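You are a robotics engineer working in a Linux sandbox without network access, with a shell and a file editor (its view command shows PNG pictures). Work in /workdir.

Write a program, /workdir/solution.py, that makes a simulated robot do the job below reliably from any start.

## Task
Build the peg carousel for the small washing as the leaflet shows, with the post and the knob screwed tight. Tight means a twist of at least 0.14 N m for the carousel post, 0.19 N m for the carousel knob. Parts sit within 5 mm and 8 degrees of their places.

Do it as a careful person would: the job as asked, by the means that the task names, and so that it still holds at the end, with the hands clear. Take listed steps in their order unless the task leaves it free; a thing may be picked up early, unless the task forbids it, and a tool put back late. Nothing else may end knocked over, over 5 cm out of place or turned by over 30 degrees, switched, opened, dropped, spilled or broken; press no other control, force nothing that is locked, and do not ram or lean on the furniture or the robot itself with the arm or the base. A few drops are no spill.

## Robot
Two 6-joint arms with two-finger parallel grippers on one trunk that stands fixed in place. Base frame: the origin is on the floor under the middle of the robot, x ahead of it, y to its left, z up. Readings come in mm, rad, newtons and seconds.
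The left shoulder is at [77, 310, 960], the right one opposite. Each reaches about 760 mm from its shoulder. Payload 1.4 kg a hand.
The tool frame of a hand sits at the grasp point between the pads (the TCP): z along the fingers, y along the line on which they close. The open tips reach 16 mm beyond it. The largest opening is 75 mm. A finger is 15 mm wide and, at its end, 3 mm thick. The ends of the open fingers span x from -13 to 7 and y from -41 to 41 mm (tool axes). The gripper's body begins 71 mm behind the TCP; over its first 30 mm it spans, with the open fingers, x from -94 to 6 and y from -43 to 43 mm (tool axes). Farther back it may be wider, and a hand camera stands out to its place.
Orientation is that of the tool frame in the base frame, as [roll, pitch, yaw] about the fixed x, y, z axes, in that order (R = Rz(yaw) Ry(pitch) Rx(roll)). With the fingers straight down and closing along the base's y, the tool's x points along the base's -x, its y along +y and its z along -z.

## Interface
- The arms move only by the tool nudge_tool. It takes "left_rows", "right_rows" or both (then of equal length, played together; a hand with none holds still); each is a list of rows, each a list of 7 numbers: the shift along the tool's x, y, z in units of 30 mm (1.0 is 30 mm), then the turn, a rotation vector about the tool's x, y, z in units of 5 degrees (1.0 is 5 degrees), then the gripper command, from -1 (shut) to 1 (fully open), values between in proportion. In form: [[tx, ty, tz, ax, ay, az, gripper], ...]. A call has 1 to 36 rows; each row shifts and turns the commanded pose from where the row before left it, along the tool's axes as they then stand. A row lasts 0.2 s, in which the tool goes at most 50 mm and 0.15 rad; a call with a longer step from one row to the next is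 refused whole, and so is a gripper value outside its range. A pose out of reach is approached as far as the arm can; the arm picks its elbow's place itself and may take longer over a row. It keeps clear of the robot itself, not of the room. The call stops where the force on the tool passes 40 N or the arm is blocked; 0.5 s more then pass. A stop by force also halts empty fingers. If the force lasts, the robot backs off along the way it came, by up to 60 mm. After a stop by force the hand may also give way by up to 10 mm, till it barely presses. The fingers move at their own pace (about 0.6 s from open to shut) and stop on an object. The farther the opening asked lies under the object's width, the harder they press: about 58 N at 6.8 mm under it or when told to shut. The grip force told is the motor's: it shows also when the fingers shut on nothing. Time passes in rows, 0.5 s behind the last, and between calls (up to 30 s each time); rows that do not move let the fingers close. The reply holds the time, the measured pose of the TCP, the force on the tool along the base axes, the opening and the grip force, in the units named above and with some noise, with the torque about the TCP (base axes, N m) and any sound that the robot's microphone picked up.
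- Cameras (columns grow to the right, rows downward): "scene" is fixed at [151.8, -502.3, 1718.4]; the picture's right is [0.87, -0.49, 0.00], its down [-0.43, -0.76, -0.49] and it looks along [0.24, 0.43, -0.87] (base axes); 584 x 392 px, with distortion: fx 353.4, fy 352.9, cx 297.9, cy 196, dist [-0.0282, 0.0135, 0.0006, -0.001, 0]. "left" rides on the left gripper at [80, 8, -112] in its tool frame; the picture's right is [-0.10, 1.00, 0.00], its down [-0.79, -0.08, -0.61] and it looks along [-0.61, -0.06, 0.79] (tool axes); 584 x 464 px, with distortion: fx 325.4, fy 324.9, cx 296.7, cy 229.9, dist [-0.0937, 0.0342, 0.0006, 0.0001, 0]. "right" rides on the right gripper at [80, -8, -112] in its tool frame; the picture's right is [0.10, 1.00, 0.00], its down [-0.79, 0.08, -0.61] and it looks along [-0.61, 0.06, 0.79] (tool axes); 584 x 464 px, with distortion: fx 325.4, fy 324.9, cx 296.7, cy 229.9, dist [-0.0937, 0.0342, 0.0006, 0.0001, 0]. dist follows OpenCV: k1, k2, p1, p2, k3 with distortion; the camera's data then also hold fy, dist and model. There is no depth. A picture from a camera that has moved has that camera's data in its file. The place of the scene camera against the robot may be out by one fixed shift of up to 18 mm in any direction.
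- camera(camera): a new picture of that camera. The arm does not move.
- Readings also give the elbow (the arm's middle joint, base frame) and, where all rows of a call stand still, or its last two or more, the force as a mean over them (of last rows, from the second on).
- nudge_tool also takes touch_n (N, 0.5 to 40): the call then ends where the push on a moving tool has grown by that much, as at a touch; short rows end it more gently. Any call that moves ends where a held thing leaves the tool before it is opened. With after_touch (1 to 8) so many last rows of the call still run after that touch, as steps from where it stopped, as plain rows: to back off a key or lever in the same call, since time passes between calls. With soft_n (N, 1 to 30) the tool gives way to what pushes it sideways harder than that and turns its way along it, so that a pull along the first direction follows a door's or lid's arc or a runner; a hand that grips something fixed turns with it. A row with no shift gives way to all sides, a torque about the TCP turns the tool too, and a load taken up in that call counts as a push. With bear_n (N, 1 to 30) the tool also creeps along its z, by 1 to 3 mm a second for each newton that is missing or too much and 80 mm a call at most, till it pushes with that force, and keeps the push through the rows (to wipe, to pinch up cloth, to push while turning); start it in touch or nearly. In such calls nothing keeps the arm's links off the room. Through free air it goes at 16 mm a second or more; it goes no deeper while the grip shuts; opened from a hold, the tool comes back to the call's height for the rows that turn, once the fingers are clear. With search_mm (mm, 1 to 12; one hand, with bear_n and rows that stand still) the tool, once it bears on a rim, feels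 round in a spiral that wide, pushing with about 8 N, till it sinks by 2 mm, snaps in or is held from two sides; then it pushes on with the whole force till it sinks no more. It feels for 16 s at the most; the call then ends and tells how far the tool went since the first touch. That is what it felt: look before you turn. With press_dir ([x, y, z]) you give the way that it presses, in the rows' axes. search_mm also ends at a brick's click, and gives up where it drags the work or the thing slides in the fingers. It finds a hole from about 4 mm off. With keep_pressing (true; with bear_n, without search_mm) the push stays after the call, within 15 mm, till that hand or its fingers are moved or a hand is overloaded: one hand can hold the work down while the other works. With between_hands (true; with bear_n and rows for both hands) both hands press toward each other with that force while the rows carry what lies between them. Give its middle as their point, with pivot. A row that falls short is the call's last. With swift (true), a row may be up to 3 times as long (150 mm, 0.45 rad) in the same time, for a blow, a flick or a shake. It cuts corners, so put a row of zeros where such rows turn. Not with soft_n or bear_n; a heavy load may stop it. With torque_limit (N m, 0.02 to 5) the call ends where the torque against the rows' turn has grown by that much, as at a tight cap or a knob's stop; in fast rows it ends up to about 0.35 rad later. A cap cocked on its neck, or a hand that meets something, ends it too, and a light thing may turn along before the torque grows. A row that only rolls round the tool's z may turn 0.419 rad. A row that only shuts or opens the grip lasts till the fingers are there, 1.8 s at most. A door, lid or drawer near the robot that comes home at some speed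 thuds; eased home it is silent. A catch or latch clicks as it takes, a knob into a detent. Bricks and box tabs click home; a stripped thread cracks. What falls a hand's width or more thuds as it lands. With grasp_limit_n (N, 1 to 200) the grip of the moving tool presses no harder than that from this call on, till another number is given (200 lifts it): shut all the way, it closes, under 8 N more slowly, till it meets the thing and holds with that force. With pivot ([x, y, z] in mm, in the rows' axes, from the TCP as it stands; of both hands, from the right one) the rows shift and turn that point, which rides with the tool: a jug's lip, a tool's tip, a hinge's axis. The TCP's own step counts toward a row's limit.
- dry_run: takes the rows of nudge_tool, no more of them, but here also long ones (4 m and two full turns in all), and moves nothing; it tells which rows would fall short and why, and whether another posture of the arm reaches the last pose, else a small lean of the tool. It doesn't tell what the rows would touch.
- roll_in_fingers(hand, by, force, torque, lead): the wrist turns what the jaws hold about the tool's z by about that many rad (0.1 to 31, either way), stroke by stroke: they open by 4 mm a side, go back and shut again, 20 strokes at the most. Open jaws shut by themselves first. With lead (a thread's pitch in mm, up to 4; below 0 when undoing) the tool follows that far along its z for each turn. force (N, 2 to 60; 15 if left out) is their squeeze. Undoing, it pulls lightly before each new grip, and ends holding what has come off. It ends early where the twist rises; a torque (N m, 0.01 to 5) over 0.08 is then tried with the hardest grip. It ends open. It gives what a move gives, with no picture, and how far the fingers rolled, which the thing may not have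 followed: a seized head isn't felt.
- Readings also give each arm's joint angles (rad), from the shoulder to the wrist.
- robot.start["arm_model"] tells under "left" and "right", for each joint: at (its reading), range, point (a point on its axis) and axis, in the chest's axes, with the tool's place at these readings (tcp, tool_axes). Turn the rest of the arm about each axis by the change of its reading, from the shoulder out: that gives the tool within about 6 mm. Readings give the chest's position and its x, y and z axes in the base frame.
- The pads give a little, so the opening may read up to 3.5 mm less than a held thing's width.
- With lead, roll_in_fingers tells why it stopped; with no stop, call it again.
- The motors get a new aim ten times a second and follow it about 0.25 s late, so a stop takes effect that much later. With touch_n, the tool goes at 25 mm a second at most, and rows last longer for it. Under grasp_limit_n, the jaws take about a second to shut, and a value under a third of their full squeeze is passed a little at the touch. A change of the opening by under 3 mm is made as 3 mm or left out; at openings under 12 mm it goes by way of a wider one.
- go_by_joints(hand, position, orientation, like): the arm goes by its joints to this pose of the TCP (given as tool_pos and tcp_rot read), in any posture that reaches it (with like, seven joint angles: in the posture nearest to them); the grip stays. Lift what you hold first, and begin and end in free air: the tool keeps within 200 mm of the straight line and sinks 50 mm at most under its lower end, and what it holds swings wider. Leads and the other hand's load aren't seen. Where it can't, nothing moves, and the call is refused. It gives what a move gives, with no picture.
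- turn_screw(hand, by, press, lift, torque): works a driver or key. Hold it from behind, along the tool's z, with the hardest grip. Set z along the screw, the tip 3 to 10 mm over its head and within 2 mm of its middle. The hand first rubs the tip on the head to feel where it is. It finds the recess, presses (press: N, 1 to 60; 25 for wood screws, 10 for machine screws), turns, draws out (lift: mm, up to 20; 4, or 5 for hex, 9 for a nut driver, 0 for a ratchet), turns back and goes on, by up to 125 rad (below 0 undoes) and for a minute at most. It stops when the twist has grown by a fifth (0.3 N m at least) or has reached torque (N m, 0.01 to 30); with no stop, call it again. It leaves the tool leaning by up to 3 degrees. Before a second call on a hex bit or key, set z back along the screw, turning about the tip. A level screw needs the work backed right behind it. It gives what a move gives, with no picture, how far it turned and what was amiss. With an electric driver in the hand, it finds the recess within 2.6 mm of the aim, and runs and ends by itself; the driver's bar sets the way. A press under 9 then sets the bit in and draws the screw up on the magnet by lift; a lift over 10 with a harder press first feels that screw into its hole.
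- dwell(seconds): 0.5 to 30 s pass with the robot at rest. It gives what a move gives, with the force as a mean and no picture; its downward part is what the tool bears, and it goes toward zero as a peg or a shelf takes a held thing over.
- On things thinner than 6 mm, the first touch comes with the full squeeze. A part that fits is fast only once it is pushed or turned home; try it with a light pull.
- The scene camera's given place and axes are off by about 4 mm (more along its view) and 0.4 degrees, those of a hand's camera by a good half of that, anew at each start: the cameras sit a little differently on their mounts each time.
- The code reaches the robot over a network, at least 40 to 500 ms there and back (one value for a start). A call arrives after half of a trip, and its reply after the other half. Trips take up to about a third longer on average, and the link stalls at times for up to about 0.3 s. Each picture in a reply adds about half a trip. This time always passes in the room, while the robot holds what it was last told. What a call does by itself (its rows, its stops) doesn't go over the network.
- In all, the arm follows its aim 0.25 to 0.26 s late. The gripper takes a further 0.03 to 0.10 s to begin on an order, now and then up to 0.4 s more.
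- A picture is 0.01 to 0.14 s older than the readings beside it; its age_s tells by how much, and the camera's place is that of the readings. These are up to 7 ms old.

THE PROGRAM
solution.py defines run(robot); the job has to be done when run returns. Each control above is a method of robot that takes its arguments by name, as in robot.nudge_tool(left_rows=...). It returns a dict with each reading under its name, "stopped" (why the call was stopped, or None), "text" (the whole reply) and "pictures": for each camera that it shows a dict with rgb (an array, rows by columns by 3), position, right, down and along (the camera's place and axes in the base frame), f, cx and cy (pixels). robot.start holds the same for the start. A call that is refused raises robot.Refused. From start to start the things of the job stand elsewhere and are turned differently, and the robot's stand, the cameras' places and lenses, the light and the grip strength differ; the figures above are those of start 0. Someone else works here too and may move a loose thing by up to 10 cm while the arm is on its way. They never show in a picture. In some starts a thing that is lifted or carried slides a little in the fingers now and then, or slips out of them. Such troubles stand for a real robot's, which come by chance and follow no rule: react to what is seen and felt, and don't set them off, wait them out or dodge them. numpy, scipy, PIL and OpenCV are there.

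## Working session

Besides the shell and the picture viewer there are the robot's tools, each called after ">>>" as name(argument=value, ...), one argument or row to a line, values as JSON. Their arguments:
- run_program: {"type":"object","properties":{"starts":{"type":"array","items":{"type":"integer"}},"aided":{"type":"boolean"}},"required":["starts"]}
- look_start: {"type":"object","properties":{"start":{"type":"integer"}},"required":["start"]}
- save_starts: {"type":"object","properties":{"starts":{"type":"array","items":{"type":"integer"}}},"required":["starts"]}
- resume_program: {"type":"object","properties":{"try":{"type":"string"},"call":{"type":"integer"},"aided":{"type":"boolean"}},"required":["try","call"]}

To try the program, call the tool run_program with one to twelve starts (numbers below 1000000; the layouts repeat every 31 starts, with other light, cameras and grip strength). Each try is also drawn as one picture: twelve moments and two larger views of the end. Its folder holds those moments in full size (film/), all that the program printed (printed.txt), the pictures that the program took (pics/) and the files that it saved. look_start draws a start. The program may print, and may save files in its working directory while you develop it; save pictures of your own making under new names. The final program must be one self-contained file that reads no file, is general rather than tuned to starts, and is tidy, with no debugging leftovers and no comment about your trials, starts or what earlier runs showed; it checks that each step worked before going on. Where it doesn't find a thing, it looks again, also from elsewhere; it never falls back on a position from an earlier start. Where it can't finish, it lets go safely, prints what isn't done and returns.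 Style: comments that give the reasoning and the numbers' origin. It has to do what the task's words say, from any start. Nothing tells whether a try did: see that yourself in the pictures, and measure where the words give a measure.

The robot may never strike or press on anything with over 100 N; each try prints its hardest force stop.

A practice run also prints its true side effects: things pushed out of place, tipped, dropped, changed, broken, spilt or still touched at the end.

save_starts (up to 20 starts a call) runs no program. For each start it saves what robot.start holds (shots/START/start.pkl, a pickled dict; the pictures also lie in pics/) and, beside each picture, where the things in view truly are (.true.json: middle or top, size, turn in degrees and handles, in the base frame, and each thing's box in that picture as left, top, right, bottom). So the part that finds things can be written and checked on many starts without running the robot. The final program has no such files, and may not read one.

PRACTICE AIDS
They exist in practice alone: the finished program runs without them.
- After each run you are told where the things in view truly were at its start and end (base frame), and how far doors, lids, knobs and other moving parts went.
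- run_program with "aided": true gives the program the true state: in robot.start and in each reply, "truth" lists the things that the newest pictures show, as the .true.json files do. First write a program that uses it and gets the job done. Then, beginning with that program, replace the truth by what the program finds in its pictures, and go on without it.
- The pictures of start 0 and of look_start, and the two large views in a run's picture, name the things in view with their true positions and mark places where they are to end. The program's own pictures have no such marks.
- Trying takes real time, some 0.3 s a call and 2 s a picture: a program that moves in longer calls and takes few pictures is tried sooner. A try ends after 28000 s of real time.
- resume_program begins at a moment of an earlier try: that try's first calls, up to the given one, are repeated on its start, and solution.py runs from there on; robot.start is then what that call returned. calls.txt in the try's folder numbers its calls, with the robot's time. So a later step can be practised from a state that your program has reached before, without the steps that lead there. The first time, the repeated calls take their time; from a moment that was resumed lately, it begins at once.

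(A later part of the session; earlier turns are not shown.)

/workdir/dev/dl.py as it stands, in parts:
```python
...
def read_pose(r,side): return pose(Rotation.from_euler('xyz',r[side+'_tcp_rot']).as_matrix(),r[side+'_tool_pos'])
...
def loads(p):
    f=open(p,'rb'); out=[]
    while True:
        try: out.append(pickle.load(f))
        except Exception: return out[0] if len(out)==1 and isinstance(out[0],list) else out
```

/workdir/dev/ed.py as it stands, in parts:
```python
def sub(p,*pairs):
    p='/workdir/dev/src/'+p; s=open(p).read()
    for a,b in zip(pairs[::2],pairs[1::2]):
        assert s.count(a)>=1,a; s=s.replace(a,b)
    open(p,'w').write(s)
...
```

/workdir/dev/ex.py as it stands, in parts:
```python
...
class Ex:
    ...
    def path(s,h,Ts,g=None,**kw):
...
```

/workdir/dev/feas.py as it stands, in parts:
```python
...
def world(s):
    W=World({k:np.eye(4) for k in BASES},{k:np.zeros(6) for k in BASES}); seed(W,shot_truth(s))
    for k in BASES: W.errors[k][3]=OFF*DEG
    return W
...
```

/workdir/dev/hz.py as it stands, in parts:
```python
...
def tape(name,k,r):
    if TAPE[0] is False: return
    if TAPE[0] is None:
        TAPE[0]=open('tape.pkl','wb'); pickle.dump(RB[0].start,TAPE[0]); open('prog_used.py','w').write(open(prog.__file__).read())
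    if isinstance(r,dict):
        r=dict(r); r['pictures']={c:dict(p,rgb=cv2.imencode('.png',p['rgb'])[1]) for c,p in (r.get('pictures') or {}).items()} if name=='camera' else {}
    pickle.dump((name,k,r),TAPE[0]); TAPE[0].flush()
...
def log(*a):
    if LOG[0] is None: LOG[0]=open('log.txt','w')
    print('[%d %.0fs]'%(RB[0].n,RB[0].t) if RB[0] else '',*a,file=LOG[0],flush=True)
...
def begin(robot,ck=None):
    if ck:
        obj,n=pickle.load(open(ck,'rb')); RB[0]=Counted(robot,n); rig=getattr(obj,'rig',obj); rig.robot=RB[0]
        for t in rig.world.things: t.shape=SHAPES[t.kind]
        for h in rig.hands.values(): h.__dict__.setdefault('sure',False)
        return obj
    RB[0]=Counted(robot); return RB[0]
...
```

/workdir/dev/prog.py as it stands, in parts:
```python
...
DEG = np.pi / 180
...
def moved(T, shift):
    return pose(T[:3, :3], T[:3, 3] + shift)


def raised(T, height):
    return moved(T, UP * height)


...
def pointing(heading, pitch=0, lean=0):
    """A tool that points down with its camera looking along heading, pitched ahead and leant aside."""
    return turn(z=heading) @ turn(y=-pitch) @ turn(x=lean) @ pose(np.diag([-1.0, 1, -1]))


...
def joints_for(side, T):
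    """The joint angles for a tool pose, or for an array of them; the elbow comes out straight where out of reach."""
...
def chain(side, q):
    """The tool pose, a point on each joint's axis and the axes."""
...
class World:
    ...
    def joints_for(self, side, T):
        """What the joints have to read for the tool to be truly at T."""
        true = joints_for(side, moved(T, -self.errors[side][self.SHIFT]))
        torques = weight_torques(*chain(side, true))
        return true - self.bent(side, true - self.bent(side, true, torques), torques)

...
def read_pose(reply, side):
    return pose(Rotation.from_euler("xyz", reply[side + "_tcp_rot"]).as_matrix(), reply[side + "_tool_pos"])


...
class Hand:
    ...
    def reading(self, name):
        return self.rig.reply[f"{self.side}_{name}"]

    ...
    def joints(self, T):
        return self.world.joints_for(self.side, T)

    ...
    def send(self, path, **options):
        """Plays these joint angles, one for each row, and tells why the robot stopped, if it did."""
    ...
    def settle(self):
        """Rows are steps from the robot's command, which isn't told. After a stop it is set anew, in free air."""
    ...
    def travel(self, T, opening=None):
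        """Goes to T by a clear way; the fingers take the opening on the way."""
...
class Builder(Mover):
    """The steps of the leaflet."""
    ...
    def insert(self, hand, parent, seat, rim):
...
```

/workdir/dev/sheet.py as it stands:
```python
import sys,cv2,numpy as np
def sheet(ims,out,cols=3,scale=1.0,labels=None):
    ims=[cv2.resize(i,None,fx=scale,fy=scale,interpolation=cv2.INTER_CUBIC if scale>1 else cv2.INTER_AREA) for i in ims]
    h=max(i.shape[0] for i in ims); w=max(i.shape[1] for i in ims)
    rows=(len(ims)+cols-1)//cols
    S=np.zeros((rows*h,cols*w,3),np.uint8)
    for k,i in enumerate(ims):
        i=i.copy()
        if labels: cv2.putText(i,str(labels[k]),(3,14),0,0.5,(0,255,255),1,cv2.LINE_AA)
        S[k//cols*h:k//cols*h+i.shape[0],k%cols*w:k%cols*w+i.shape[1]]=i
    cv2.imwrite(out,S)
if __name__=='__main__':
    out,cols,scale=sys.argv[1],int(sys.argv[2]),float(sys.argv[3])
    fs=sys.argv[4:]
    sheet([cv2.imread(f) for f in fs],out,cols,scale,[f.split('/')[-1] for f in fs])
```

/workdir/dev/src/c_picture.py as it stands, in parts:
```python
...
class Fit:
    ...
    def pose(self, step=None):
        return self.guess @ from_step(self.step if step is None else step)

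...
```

>>> run_program(
  starts=[1],
)

```text
start 1: the program ran to its end; ended at 143 s after 86 calls; force stops 0; side effects: none; picture: runs/030_start1/film.png
truly, at the start (base frame, mm): carousel foot middle [477.0, 139.0, 771.0], turned 113.0 degrees; drip dish middle [537.0, -134.0, 772.0], turned -96.0 degrees; carousel hub middle [330.0, -222.0, 785.0], turned -96.0 degrees; carousel arm middle [304.0, 440.0, 778.0], turned -91.0 degrees; hanging peg middle [322.0, -58.0, 793.0], turned -96.0 degrees; carousel arm middle [348.0, 439.0, 778.0], turned -91.0 degrees; hanging peg middle [315.0, -119.0, 793.0], turned -96.0 degrees; carousel arm middle [406.0, 537.0, 768.0], turned 0.0 degrees; hanging peg middle [383.0, -64.0, 793.0], turned -96.0 degrees; carousel arm middle [442.0, 487.0, 769.0], turned -92.0 degrees; hanging peg middle [377.0, -125.0, 793.0], turned -96.0 degrees; carousel arm middle [480.0, 436.0, 778.0], turned -91.0 degrees; hanging peg middle [445.0, -70.0, 793.0], turned -96.0 degrees; carousel arm middle [524.0, 436.0, 778.0], turned -91.0 degrees; hanging peg middle [439.0, -132.0, 793.0], turned -96.0 degrees; clamp disc middle [445.0, -234.0, 768.0], turned -96.0 degrees
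truly, at the end (base frame, mm): carousel foot middle [477.0, 139.0, 771.0], turned 113.0 degrees; drip dish middle [537.0, -134.0, 772.0], turned -96.0 degrees; carousel hub middle [330.0, -222.0, 785.0], turned -96.0 degrees; carousel arm middle [304.0, 440.0, 778.0], turned -91.0 degrees; hanging peg middle [322.0, -58.0, 793.0], turned -96.0 degrees; carousel arm middle [348.0, 439.0, 778.0], turned -91.0 degrees; hanging peg middle [315.0, -119.0, 793.0], turned -96.0 degrees; carousel arm middle [406.0, 537.0, 768.0], turned 0.0 degrees; hanging peg middle [383.0, -64.0, 793.0], turned -96.0 degrees; carousel arm middle [442.0, 487.0, 769.0], turned -92.0 degrees; hanging peg middle [377.0, -125.0, 793.0], turned -96.0 degrees; carousel arm middle [480.0, 436.0, 778.0], turned -91.0 degrees; hanging peg middle [445.0, -70.0, 793.0], turned -96.0 degrees; carousel arm middle [524.0, 436.0, 778.0], turned -91.0 degrees; hanging peg middle [439.0, -132.0, 793.0], turned -96.0 degrees; clamp disc middle [445.0, -234.0, 768.0], turned -96.0 degrees
```

```bash
cd /workdir/runs; cat $(ls -d 0* | tail -1)/log.txt
```

```text
[10 15s] still1 1.2s mean [ 0.94  0.65 -0.29] sd [0.05 0.05 0.06] | 1.0,0.7,-0.2 1.0,0.7,-0.2 1.0,0.7,-0.3 0.9,0.7,-0.3 0.9,0.6,-0.3 0.9,0.6,-0.3 0.9,0.6,-0.3 0.9,0.6,-0.4
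[16 26s] still4 1.8s mean [ 0.85  0.53 -0.33] sd [0.08 0.05 0.14] | 0.8,0.6,-0.4 0.8,0.6,-0.4 0.8,0.5,-0.4 0.8,0.5,-0.5 0.9,0.5,-0.2 1.0,0.5,-0.1
[30 44s] x+ 1.3s mean [ 4.28 -0.43  0.42] sd [1.74 0.57 0.31] | 1.1,0.4,0.0 2.3,0.5,0.4 2.0,0.5,0.4 2.0,-0.1,-0.3 3.8,-0.3,0.1 4.2,0.1,0.5 4.9,-0.9,0.6 4.7,-0.8,0.6 4.8,-0.9,0.6 4.9,-1.0,0.3 6.3,-1.0,0.5 6.3,-1.0,0.5 6.3,-0.8,0.8 6.3,-0.7,0.9
[44 61s] x- 1.2s mean [ 4.04 -0.62 -0.16] sd [1.79 0.34 0.65] | 6.3,-0.8,0.9 6.4,-0.5,0.9 6.4,-0.5,0.9 5.5,-0.7,0.3 5.2,-0.7,0.0 5.1,-0.7,0.0 4.4,-1.1,-0.9 3.8,-1.0,-0.9 3.0,-1.0,-0.6 3.0,-0.7,-0.6 3.0,-0.6,-0.5 2.3,-0.6,-0.6 1.2,0.2,-0.7 1.0,0.0,-0.5
[52 77s] runup 2.0s mean [-1.11  1.46 -0.74] sd [0.52 0.35 0.78] | -1.7,0.9,-0.3 -0.3,1.2,-0.6 -0.6,1.2,0.5 -1.3,1.5,-0.2 -1.0,1.9,-1.2 -1.9,2.0,-2.0 -0.7,1.6,-0.4 -1.4,1.4,-1.7
[60 98s] runup+still 2.6s mean [-1.14  0.86 -0.92] sd [0.69 0.75 0.42] | -1.5,2.5,-1.2 -1.8,0.7,-1.1 -1.6,-0.3,-1.0 -2.2,0.8,-1.6 -0.3,0.3,-1.1 -0.3,1.1,-0.7 -0.5,0.8,-0.6 -0.9,1.0,-0.1
[66 112s] touch 2.3s mean [-1.73  1.38 -1.03] sd [0.37 0.53 0.39] | -2.0,0.9,-1.4 -1.4,1.4,-0.7 -1.9,0.5,-1.2 -1.8,1.6,-1.6 -2.2,1.9,-0.8 -1.1,2.0,-0.5
[78 128s] joints 2.7s mean [-2.12  1.78 -0.68] sd [0.39 0.18 0.25] | -2.2,1.9,-0.3 -2.1,1.8,-0.7 -2.4,1.9,-0.8 -1.8,1.4,-0.4 -1.5,1.9,-0.9 -2.7,1.8,-1.0
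[86 143s] dwell change 3.7s mean [ 0.17 -0.23 -0.03] sd [0.04 0.16 0.04] | 0.2,-0.5,0.0 0.1,-0.2,-0.1 0.2,-0.1,0.0 0.2,-0.1,0.0
```

```bash
cd /workdir/dev; cat > /workdir/solution.py <<'E'
import sys; sys.path.insert(0,'/workdir/dev')
from hz import *
def run(robot):
    M=Builder(begin(robot)); h=M.hands['left']; rig=M.rig
    T=pose(pointing(-20,15)[:3,:3],(380,200,1050)); h.travel(T); q=h.joints(T); C=h.command.copy()
    def pos(): return np.array(h.reading('tool_pos'))-C[:3,3]
    def go(shifts,**o): h.send([joints_for('left',moved(C,np.array(s,float))) for s in shifts],**o); return pos()
    def gq(q): h.command=chain('left',q)[0]; h.sure=False; h.settle(); assert h.sure; return pos()
    def gj(s): return gq(joints_for('left',moved(C,np.array(s,float))))
    def rep(name,f,n=8):
        t=RB[0].t; P=np.array([f(i) for i in range(n)]); log(name,'%.1fs'%((RB[0].t-t)/n),'mean',P.mean(0).round(2),'sd',P.std(0).round(2),'|',' '.join('%.1f,%.1f,%.1f'%tuple(p) for p in P))
    rep('tiny',lambda i:go([(0.02*i,0,0)]),6)
    rep('gx+',lambda i:gj((0.4*i,0,0)),12); rep('gx-',lambda i:gj((4.4-0.4*i,0,0)),12)
    ahead=joints_for('left',raised(C,-1))-q; way=np.where(np.abs(ahead)>.006*DEG,np.sign(ahead),1); ru=way*h.RUN_UP+5*ahead
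    bias=np.zeros(6)
    def arr(i,learn=0,first=gq):
        aim=q+bias+way*h.LAG; first(aim-ru); p=gq(aim); bias[:]+=learn*(q-M.world.joints['left']); return p
    rep('both',arr,6); rep('learn',lambda i:arr(i,1 if i==0 else .6),6)
    rep('nudge first',lambda i:arr(i,0,lambda a:h.send([a,a])),6)
    def low(i,d):
        a=arr(i); return gq(joints_for('left',raised(C,-d))+bias+way*h.LAG)-a
    rep('lower3',lambda i:low(i,3),3); rep('lower8',lambda i:low(i,8),3)
E
cd /workdir
```

```text
(no output)
```

>>> run_program(
  starts=[1,4],
  aided=true,
)

```text
start 1: the program ran to its end; ended at 112 s after 86 calls; force stops 0; side effects: none; picture: runs/031_start1/film.png
truly, at the start (base frame, mm): carousel foot middle [477.0, 139.0, 771.0], turned 113.0 degrees; drip dish middle [537.0, -134.0, 772.0], turned -96.0 degrees; carousel hub middle [330.0, -222.0, 785.0], turned -96.0 degrees; carousel arm middle [304.0, 440.0, 778.0], turned -91.0 degrees; hanging peg middle [322.0, -58.0, 793.0], turned -96.0 degrees; carousel arm middle [348.0, 439.0, 778.0], turned -91.0 degrees; hanging peg middle [315.0, -119.0, 793.0], turned -96.0 degrees; carousel arm middle [406.0, 537.0, 768.0], turned 0.0 degrees; hanging peg middle [383.0, -64.0, 793.0], turned -96.0 degrees; carousel arm middle [442.0, 487.0, 769.0], turned -92.0 degrees; hanging peg middle [377.0, -125.0, 793.0], turned -96.0 degrees; carousel arm middle [480.0, 436.0, 778.0], turned -91.0 degrees; hanging peg middle [445.0, -70.0, 793.0], turned -96.0 degrees; carousel arm middle [524.0, 436.0, 778.0], turned -91.0 degrees; hanging peg middle [439.0, -132.0, 793.0], turned -96.0 degrees; clamp disc middle [445.0, -234.0, 768.0], turned -96.0 degrees
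truly, at the end (base frame, mm): carousel foot middle [477.0, 139.0, 771.0], turned 113.0 degrees; drip dish middle [537.0, -134.0, 772.0], turned -96.0 degrees; carousel hub middle [330.0, -222.0, 785.0], turned -96.0 degrees; carousel arm middle [304.0, 440.0, 778.0], turned -91.0 degrees; hanging peg middle [322.0, -58.0, 793.0], turned -96.0 degrees; carousel arm middle [348.0, 439.0, 778.0], turned -91.0 degrees; hanging peg middle [315.0, -119.0, 793.0], turned -96.0 degrees; carousel arm middle [406.0, 537.0, 768.0], turned 0.0 degrees; hanging peg middle [383.0, -64.0, 793.0], turned -96.0 degrees; carousel arm middle [442.0, 487.0, 769.0], turned -92.0 degrees; hanging peg middle [377.0, -125.0, 793.0], turned -96.0 degrees; carousel arm middle [480.0, 436.0, 778.0], turned -91.0 degrees; hanging peg middle [445.0, -70.0, 793.0], turned -96.0 degrees; carousel arm middle [524.0, 436.0, 778.0], turned -91.0 degrees; hanging peg middle [439.0, -132.0, 793.0], turned -96.0 degrees; clamp disc middle [445.0, -234.0, 768.0], turned -96.0 degrees

start 4: the program ran to its end; ended at 72 s after 86 calls; force stops 0; side effects: none; picture: runs/031_start4/film.png
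truly, at the start (base frame, mm): carousel foot middle [465.0, 99.0, 771.0], turned 148.0 degrees; drip dish middle [521.0, -172.0, 772.0], turned -92.0 degrees; carousel hub middle [320.0, -273.0, 785.0], turned -92.0 degrees; carousel arm middle [311.0, 393.0, 778.0], turned -90.0 degrees; hanging peg middle [301.0, -109.0, 793.0], turned -92.0 degrees; carousel arm middle [355.0, 393.0, 778.0], turned -90.0 degrees; hanging peg middle [299.0, -171.0, 793.0], turned -92.0 degrees; carousel arm middle [399.0, 393.0, 778.0], turned -90.0 degrees; hanging peg middle [363.0, -111.0, 793.0], turned -92.0 degrees; carousel arm middle [443.0, 393.0, 778.0], turned -90.0 degrees; hanging peg middle [361.0, -173.0, 793.0], turned -92.0 degrees; carousel arm middle [487.0, 393.0, 778.0], turned -90.0 degrees; hanging peg middle [425.0, -113.0, 793.0], turned -92.0 degrees; carousel arm middle [531.0, 394.0, 778.0], turned -90.0 degrees; hanging peg middle [423.0, -175.0, 793.0], turned -92.0 degrees; clamp disc middle [435.0, -277.0, 768.0], turned -92.0 degrees
truly, at the end (base frame, mm): carousel foot middle [465.0, 99.0, 771.0], turned 148.0 degrees; drip dish middle [521.0, -172.0, 772.0], turned -92.0 degrees; carousel hub middle [320.0, -273.0, 785.0], turned -92.0 degrees; carousel arm middle [311.0, 393.0, 778.0], turned -90.0 degrees; hanging peg middle [301.0, -109.0, 793.0], turned -92.0 degrees; carousel arm middle [355.0, 393.0, 778.0], turned -90.0 degrees; hanging peg middle [299.0, -171.0, 793.0], turned -92.0 degrees; carousel arm middle [399.0, 393.0, 778.0], turned -90.0 degrees; hanging peg middle [363.0, -111.0, 793.0], turned -92.0 degrees; carousel arm middle [443.0, 393.0, 778.0], turned -90.0 degrees; hanging peg middle [361.0, -173.0, 793.0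], turned -92.0 degrees; carousel arm middle [487.0, 393.0, 778.0], turned -90.0 degrees; hanging peg middle [425.0, -113.0, 793.0], turned -92.0 degrees; carousel arm middle [531.0, 394.0, 778.0], turned -90.0 degrees; hanging peg middle [423.0, -175.0, 793.0], turned -92.0 degrees; clamp disc middle [435.0, -277.0, 768.0], turned -92.0 degrees
```

```bash
cd /workdir/runs; cat 031*/log.txt
```

```text
[8 13s] tiny 1.2s mean [ 0.83  0.15 -0.43] sd [0.05 0.05 0.05] | 0.8,0.2,-0.5 0.8,0.2,-0.5 0.8,0.2,-0.4 0.8,0.1,-0.4 0.9,0.1,-0.4 0.9,0.1,-0.4
[20 27s] gx+ 1.2s mean [3.5  0.18 0.45] sd [1.19 0.18 0.26] | 1.9,0.2,0.1 2.3,0.3,0.6 2.2,0.2,0.6 2.3,0.2,0.6 2.8,0.1,0.1 2.9,0.1,0.1 3.8,0.1,0.7 4.0,0.6,0.6 4.6,0.3,0.2 4.7,0.3,0.3 5.3,-0.1,0.7 5.2,-0.1,0.8
[32 42s] gx- 1.2s mean [ 3.95 -0.02  0.05] sd [1.24 0.12 0.7 ] | 5.2,-0.1,0.8 5.3,-0.1,0.8 5.3,-0.1,0.9 5.0,-0.1,0.7 5.0,-0.1,0.6 4.9,-0.1,0.6 3.2,0.1,-0.9 3.1,0.1,-0.5 3.0,0.1,-0.5 3.0,0.1,-0.5 2.9,0.2,-0.5 1.5,-0.2,-0.9
[44 57s] both 2.5s mean [-2.03  0.98 -0.02] sd [0.34 0.34 0.28] | -1.7,0.6,-0.1 -2.3,1.4,-0.3 -1.6,1.3,0.1 -2.6,1.2,0.2 -1.9,0.9,0.4 -2.1,0.5,-0.4
[56 73s] learn 2.5s mean [-0.37  0.23  0.  ] sd [1.03 0.53 0.24] | -2.1,0.7,0.0 -1.0,0.5,-0.5 0.2,0.7,0.0 1.2,-0.8,0.1 -0.5,0.4,0.2 0.0,-0.1,0.2
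[68 89s] nudge first 2.8s mean [-0.02 -0.23 -0.2 ] sd [0.36 0.37 0.28] | 0.2,-0.5,-0.5 -0.4,-0.2,-0.4 0.2,-0.2,0.2 0.1,0.4,-0.5 -0.6,-0.1,-0.1 0.4,-0.8,0.1
[77 100s] lower3 3.8s mean [ 1.7   0.23 -3.23] sd [0.37 0.21 0.17] | 1.6,0.5,-3.0 1.3,0.2,-3.3 2.2,0.0,-3.4
[86 112s] lower8 3.8s mean [ 0.17  0.97 -8.33] sd [0.21 0.26 0.24] | -0.1,0.6,-8.0 0.2,1.2,-8.5 0.4,1.1,-8.5
[8 8s] tiny 0.8s mean [2.2  0.85 0.9 ] sd [0.06 0.05 0.06] | 2.1,0.9,0.8 2.2,0.9,0.9 2.2,0.9,0.9 2.2,0.8,0.9 2.2,0.8,0.9 2.3,0.8,1.0
[20 18s] gx+ 0.8s mean [3.15 1.1  0.41] sd [1.32 0.25 0.28] | 1.5,0.7,0.6 1.5,0.7,0.5 2.1,1.4,0.4 2.1,1.4,0.5 2.4,1.1,-0.1 2.4,1.1,0.0 3.1,1.1,0.3 3.2,1.1,0.4 4.6,0.9,1.0 4.9,1.4,0.5 4.9,1.4,0.6 5.1,0.9,0.2
[32 27s] gx- 0.8s mean [4.23 0.87 0.  ] sd [1.1  0.16 0.5 ] | 5.2,0.9,0.2 5.2,0.8,0.4 5.2,0.8,0.4 5.2,0.8,0.4 4.9,0.7,0.5 4.8,0.7,0.5 4.7,0.7,0.2 3.9,0.9,-0.4 3.9,0.9,-0.4 3.1,0.9,-0.3 3.1,1.0,-0.3 1.6,1.3,-1.2
[44 37s] both 1.6s mean [-2.15  0.78 -0.42] sd [0.35 0.29 0.25] | -2.5,0.8,-0.6 -2.5,1.1,-0.7 -1.8,0.5,0.0 -2.5,1.2,-0.4 -1.7,0.4,-0.2 -1.9,0.7,-0.6
[56 46s] learn 1.6s mean [-0.28  0.12 -0.08] sd [1.09 0.72 0.37] | -2.5,1.3,-0.6 1.1,-0.3,0.5 -0.1,-0.6,-0.4 0.1,0.6,-0.2 -0.3,-0.7,0.0 0.0,0.4,0.2
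[68 57s] nudge first 1.8s mean [-0.18 -0.4   0.23] sd [0.26 0.44 0.2 ] | -0.4,-0.6,0.4 0.0,-0.2,0.2 -0.1,0.1,0.5 -0.6,0.1,-0.1 0.2,-0.7,0.1 -0.2,-1.1,0.3
[77 64s] lower3 2.4s mean [ 1.33  0.13 -3.17] sd [0.61 0.12 0.19] | 2.2,0.1,-3.3 0.9,0.0,-3.3 0.9,0.3,-2.9
[86 72s] lower8 2.4s mean [ 0.53 -0.07 -7.9 ] sd [0.12 0.19 0.45] | 0.5,0.2,-7.3 0.7,-0.2,-8.4 0.4,-0.2,-8.0
```

```bash
cd /workdir/dev; cat > t6.py <<'E'
from dl import *
for run in ('031_start1','031_start4'):
  T=loads('/workdir/runs/%s/tape.pkl'%run); prev=None
  print(run)
  for i in list(range(33,39))+list(range(45,51))+list(range(69,75))+list(range(78,81)):
    nm,k,r=T[i]
    if nm!='go_by_joints': continue
    C=pose(Rotation.from_euler('xyz',k['orientation']).as_matrix(),k['position']); qc=joints_for('left',C)/DEG; qm=joints_for('left',read_pose(r,'left'))/DEG
    p=joints_for('left',read_pose(T[i-1][2],'left'))/DEG
    print(i,'moved',' '.join('%5.2f'%v for v in qm-p),' cmd-meas',' '.join('%5.2f'%v for v in qc-qm))
E
python3 t6.py
```

```text
031_start1
33 moved -0.81  0.78 -2.24  1.74 -1.04 -0.28  cmd-meas  0.03  0.23 -0.27  0.88 -0.64 -0.78
34 moved  0.96 -0.83  2.06 -0.86  0.74  0.51  cmd-meas  0.17 -0.50  0.52 -1.13  0.42  0.70
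35 moved -0.83  1.11 -2.44  1.03 -0.97 -0.52  cmd-meas -0.10 -0.05  0.11  0.71 -0.42 -0.78
36 moved  1.08 -1.31  2.72 -1.10  0.61  0.28  cmd-meas -0.08 -0.31  0.24 -1.06  0.78  0.95
37 moved -1.10  1.13 -2.55  1.05 -0.66 -0.26  cmd-meas -0.08  0.13 -0.06  0.76 -0.36 -0.79
38 moved  1.07 -1.06  2.37 -1.06  0.75  0.19  cmd-meas -0.04 -0.38  0.41 -1.05  0.69  1.02
45 moved -0.79  1.11 -2.54  1.07 -0.82 -0.39  cmd-meas -0.10  0.18 -0.13  0.91 -0.53 -0.83
46 moved  0.83 -1.10  2.43 -0.98  0.84  0.47  cmd-meas  0.17 -0.29  0.28 -0.99  0.42  0.70
47 moved -0.89  1.03 -2.24  0.45 -0.75 -0.46  cmd-meas  0.01  0.25 -0.29  0.90 -0.70 -0.68
48 moved  1.01 -1.33  2.77 -1.18  0.57  0.57  cmd-meas  0.09  0.01 -0.22 -0.79  0.53  0.75
49 moved -1.11  1.45 -3.04  1.11 -0.67 -0.47  cmd-meas  0.06  0.32 -0.32  1.09 -0.54 -0.75
50 moved  1.21 -1.15  2.56 -0.92  0.66  0.43  cmd-meas -0.05 -0.10 -0.03 -0.86  0.60  0.81
69 moved -0.74  1.26 -2.65  1.14 -0.95 -0.45  cmd-meas -0.13 -0.09  0.23  0.71 -0.45 -0.80
70 moved  0.79 -1.31  2.74 -1.07  0.87  0.56  cmd-meas  0.18 -0.35  0.34 -1.09  0.48  0.64
71 moved  0.06 -0.20  0.98 -1.08  0.29  0.28  cmd-meas  0.12 -0.37  0.34 -0.78  0.19  0.36
72 moved -0.88  1.22 -3.30  1.90 -1.01 -0.70  cmd-meas -0.10  0.20 -0.18  0.96 -0.60 -0.95
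73 moved  0.94 -1.11  2.46 -0.98  0.68  0.53  cmd-meas  0.06 -0.27  0.20 -0.93  0.52  0.53
74 moved  0.07 -0.08  0.89 -0.93  0.05 -0.01  cmd-meas -0.01 -0.40  0.29 -0.76  0.48  0.54
78 moved -0.94  1.28 -3.32  2.09 -0.99 -0.64  cmd-meas -0.09  0.31 -0.42  1.07 -0.48 -0.73
79 moved  0.85 -0.99  2.21 -0.87  0.84  0.44  cmd-meas  0.15 -0.28  0.21 -0.93  0.48  0.82
80 moved  0.01 -0.62  2.66 -2.04  0.21  0.16  cmd-meas  0.15 -0.20  0.13 -0.90  0.26  0.66
031_start4
33 moved -1.04  0.72 -2.17  1.67 -0.83 -0.32  cmd-meas -0.04  0.28 -0.37  0.88 -0.74 -0.72
34 moved  0.98 -1.25  2.66 -1.32  0.49  0.77  cmd-meas  0.08 -0.04 -0.18 -0.67  0.56  0.51
35 moved -1.02  1.07 -2.52  1.19 -0.49 -0.73  cmd-meas -0.00  0.46 -0.51  1.01 -0.74 -0.76
36 moved  1.01 -0.99  2.43 -1.07  0.60  0.68  cmd-meas  0.09 -0.12 -0.09 -0.79  0.45  0.56
37 moved -1.05  1.18 -2.64  1.10 -0.59 -0.64  cmd-meas  0.04  0.27 -0.29  0.99 -0.76 -0.80
38 moved  0.98 -0.68  1.86 -0.57  0.56  0.48  cmd-meas  0.16 -0.61  0.69 -1.31  0.48  0.72
45 moved -0.90  0.83 -2.22  1.02 -0.57 -0.57  cmd-meas -0.13  0.32 -0.32  0.85 -0.63 -0.74
46 moved  0.97 -1.19  2.67 -1.28  0.54  0.50  cmd-meas  0.00 -0.06 -0.15 -0.74  0.62  0.76
47 moved -1.15  1.69 -3.38  1.18 -0.34 -0.32  cmd-meas -0.07  0.05 -0.01  0.65 -0.71 -0.71
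48 moved  0.99 -1.05  2.35 -1.16  0.59  0.65  cmd-meas  0.04 -0.48  0.49 -1.06  0.50  0.64
49 moved -0.88  0.65 -1.85  0.84 -0.76 -0.81  cmd-meas -0.16  0.20 -0.13  0.78 -0.62 -0.63
50 moved  0.83 -0.96  2.45 -1.12  0.64  0.80  cmd-meas  0.11 -0.41  0.27 -0.97  0.55  0.57
69 moved -0.89  0.90 -2.24  1.08 -0.45 -0.52  cmd-meas  0.05  0.31 -0.30  0.81 -0.83 -0.83
70 moved  1.09 -1.02  2.36 -1.07  0.31  0.44  cmd-meas  0.07 -0.23  0.18 -0.99  0.67  0.73
71 moved  0.14 -0.16  1.02 -1.26  0.02  0.15  cmd-meas -0.07 -0.29  0.14 -0.50  0.65  0.58
72 moved -1.12  1.42 -3.64  2.25 -0.55 -0.74  cmd-meas -0.05  0.08 -0.04  0.89 -0.61 -0.68
73 moved  0.98 -0.96  2.20 -0.82  0.56  0.66  cmd-meas  0.08 -0.53  0.60 -1.17  0.64  0.67
74 moved  0.02 -0.28  1.14 -1.10  0.09  0.15  cmd-meas  0.05 -0.47  0.43 -0.83  0.55  0.52
78 moved -0.95  1.03 -2.95  1.72 -0.67 -0.91  cmd-meas -0.08  0.32 -0.48  1.09 -0.69 -0.75
79 moved  0.83 -0.96  2.30 -0.97  0.60  0.63  cmd-meas  0.19 -0.29  0.06 -0.81  0.51  0.61
80 moved  0.06 -0.58  2.45 -2.05  0.08  0.33  cmd-meas  0.13 -0.26  0.18 -0.78  0.43  0.28
```

```bash
cd /workdir/dev; cat > t6.py <<'E'
from dl import *
for run,idx in (('031_start1',range(34,45,2)),('030_start1',range(45,53)),('031_start4',range(9,21))):
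  T=loads('/workdir/runs/%s/tape.pkl'%run); print(run)
  for i in idx:
    nm,k,r=T[i]
    print(i,r['left_joint angles'],r['left_tool_pos'],r['left_tcp_rot'],r['left_elbow'])
print(r['text'][:600])
E
python3 t6.py
```

```text
031_start1
34 [0.304, 0.211, 0.0, 1.295, 1.384, 1.56, -0.049] [378.3, 200.6, 1049.9] [3.14, 0.251, 2.789] [132.1, 277.0, 1217.9]
36 [0.3, 0.208, 0.0, 1.3, 1.381, 1.555, -0.051] [377.7, 201.4, 1049.7] [-3.138, 0.251, 2.789] [131.0, 278.0, 1218.0]
38 [0.3, 0.211, 0.0, 1.295, 1.382, 1.557, -0.051] [378.4, 201.3, 1050.1] [-3.14, 0.253, 2.787] [131.9, 277.9, 1217.9]
40 [0.3, 0.206, 0.0, 1.302, 1.381, 1.555, -0.049] [377.4, 201.2, 1050.2] [-3.139, 0.255, 2.789] [129.7, 277.9, 1218.0]
42 [0.302, 0.211, 0.0, 1.295, 1.384, 1.557, -0.051] [378.1, 200.9, 1050.4] [-3.14, 0.253, 2.785] [132.2, 278.1, 1218.0]
44 [0.304, 0.208, 0.0, 1.3, 1.379, 1.56, -0.047] [377.9, 200.5, 1049.6] [3.14, 0.253, 2.787] [131.1, 277.9, 1218.0]
030_start1
45 [0.304, 0.215, 0.0, 1.292, 1.386, 1.562, -0.049] [378.3, 200.9, 1049.7] [3.136, 0.248, 2.785] [132.9, 276.9, 1218.1]
46 [0.302, 0.22, 0.0, 1.286, 1.388, 1.562, -0.052] [379.7, 201.2, 1049.4] [3.136, 0.248, 2.785] [134.0, 276.9, 1218.0]
47 [0.304, 0.22, 0.0, 1.283, 1.391, 1.562, -0.054] [379.4, 201.2, 1050.5] [3.136, 0.248, 2.784] [134.0, 276.9, 1218.0]
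48 [0.302, 0.216, 0.0, 1.292, 1.386, 1.562, -0.054] [378.7, 201.5, 1049.8] [3.136, 0.248, 2.782] [133.1, 277.0, 1218.2]
49 [0.302, 0.216, 0.0, 1.293, 1.384, 1.562, -0.054] [379.0, 201.9, 1048.8] [3.136, 0.248, 2.785] [133.1, 277.0, 1218.2]
50 [0.302, 0.211, 0.0, 1.302, 1.381, 1.562, -0.054] [378.1, 202.0, 1048.0] [3.136, 0.248, 2.784] [132.0, 278.1, 1218.0]
51 [0.302, 0.218, 0.0, 1.288, 1.388, 1.562, -0.054] [379.3, 201.6, 1049.6] [3.136, 0.248, 2.784] [133.1, 277.1, 1218.1]
52 [0.304, 0.215, 0.0, 1.299, 1.382, 1.562, -0.054] [378.6, 201.4, 1048.3] [3.136, 0.248, 2.782] [133.1, 277.1, 1218.1]
031_start4
9 [0.304, 0.209, 0.0, 1.297, 1.368, 1.564, -0.052] [381.5, 200.7, 1050.6] [3.135, 0.267, 2.784] [132.0, 278.1, 1218.0]
10 [0.304, 0.209, 0.0, 1.297, 1.368, 1.564, -0.052] [381.5, 200.7, 1050.5] [3.135, 0.267, 2.784] [132.0, 278.1, 1218.0]
11 [0.3, 0.211, 0.0, 1.295, 1.368, 1.564, -0.052] [382.1, 201.4, 1050.4] [3.135, 0.267, 2.786] [132.0, 278.1, 1218.0]
12 [0.3, 0.211, 0.0, 1.295, 1.368, 1.564, -0.052] [382.1, 201.4, 1050.5] [3.135, 0.267, 2.786] [132.0, 278.1, 1218.0]
13 [0.3, 0.213, 0.0, 1.295, 1.368, 1.564, -0.052] [382.4, 201.1, 1049.9] [3.135, 0.265, 2.787] [132.9, 277.1, 1218.0]
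14 [0.3, 0.213, 0.0, 1.295, 1.368, 1.564, -0.052] [382.4, 201.1, 1050.0] [3.135, 0.265, 2.787] [132.9, 277.1, 1218.0]
15 [0.3, 0.215, 0.0, 1.292, 1.368, 1.564, -0.052] [383.1, 201.1, 1050.3] [3.135, 0.267, 2.788] [132.9, 277.1, 1218.0]
16 [0.3, 0.215, 0.0, 1.29, 1.368, 1.564, -0.052] [383.2, 201.1, 1050.4] [3.135, 0.267, 2.788] [132.9, 277.1, 1218.0]
17 [0.3, 0.218, 0.0, 1.285, 1.368, 1.564, -0.052] [384.6, 200.9, 1051.0] [3.135, 0.268, 2.788] [134.2, 277.2, 1218.0]
18 [0.298, 0.22, 0.0, 1.285, 1.37, 1.564, -0.052] [384.9, 201.4, 1050.5] [3.134, 0.269, 2.789] [134.2, 277.2, 1218.0]
19 [0.298, 0.22, 0.0, 1.283, 1.37, 1.564, -0.052] [384.9, 201.4, 1050.6] [3.134, 0.269, 2.789] [134.2, 277.2, 1218.0]
20 [0.298, 0.223, 0.0, 1.281, 1.37, 1.564, -0.052] [385.1, 200.9, 1050.2] [3.135, 0.267, 2.787] [135.0, 277.0, 1216.8]
time_s: 17.8
left_tool_pos: [385.1, 200.9, 1050.2]
left_tcp_rot: [3.135, 0.267, 2.787]
left_contact_force: [-2.1, 0.8, -2.0]
left_ft_torque: [0.03, -0.02, -0.02]
left_opening: 75.0
left_grasp_force: 0.0
left_joint angles: [0.298, 0.223, 0.0, 1.281, 1.37, 1.564, -0.052]
left_elbow: [135.0, 277.0, 1216.8]
right_tool_pos: [324.3, -225.8, 990.7]
right_tcp_rot: [3.133, 0.003, -3.135]
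right_contact_force: [-0.3, 0.3, -1.0]
right_ft_torque: [0.0, 0.0, 0.0]
right_opening: 75.0
right_grasp_force: 0.0
right_joint angles: [0.234, 0.166, 0.0, 1.602, 1.368, 1.564, 0.225]
right_elbow: [122.1, -284.9, 1219.9
```

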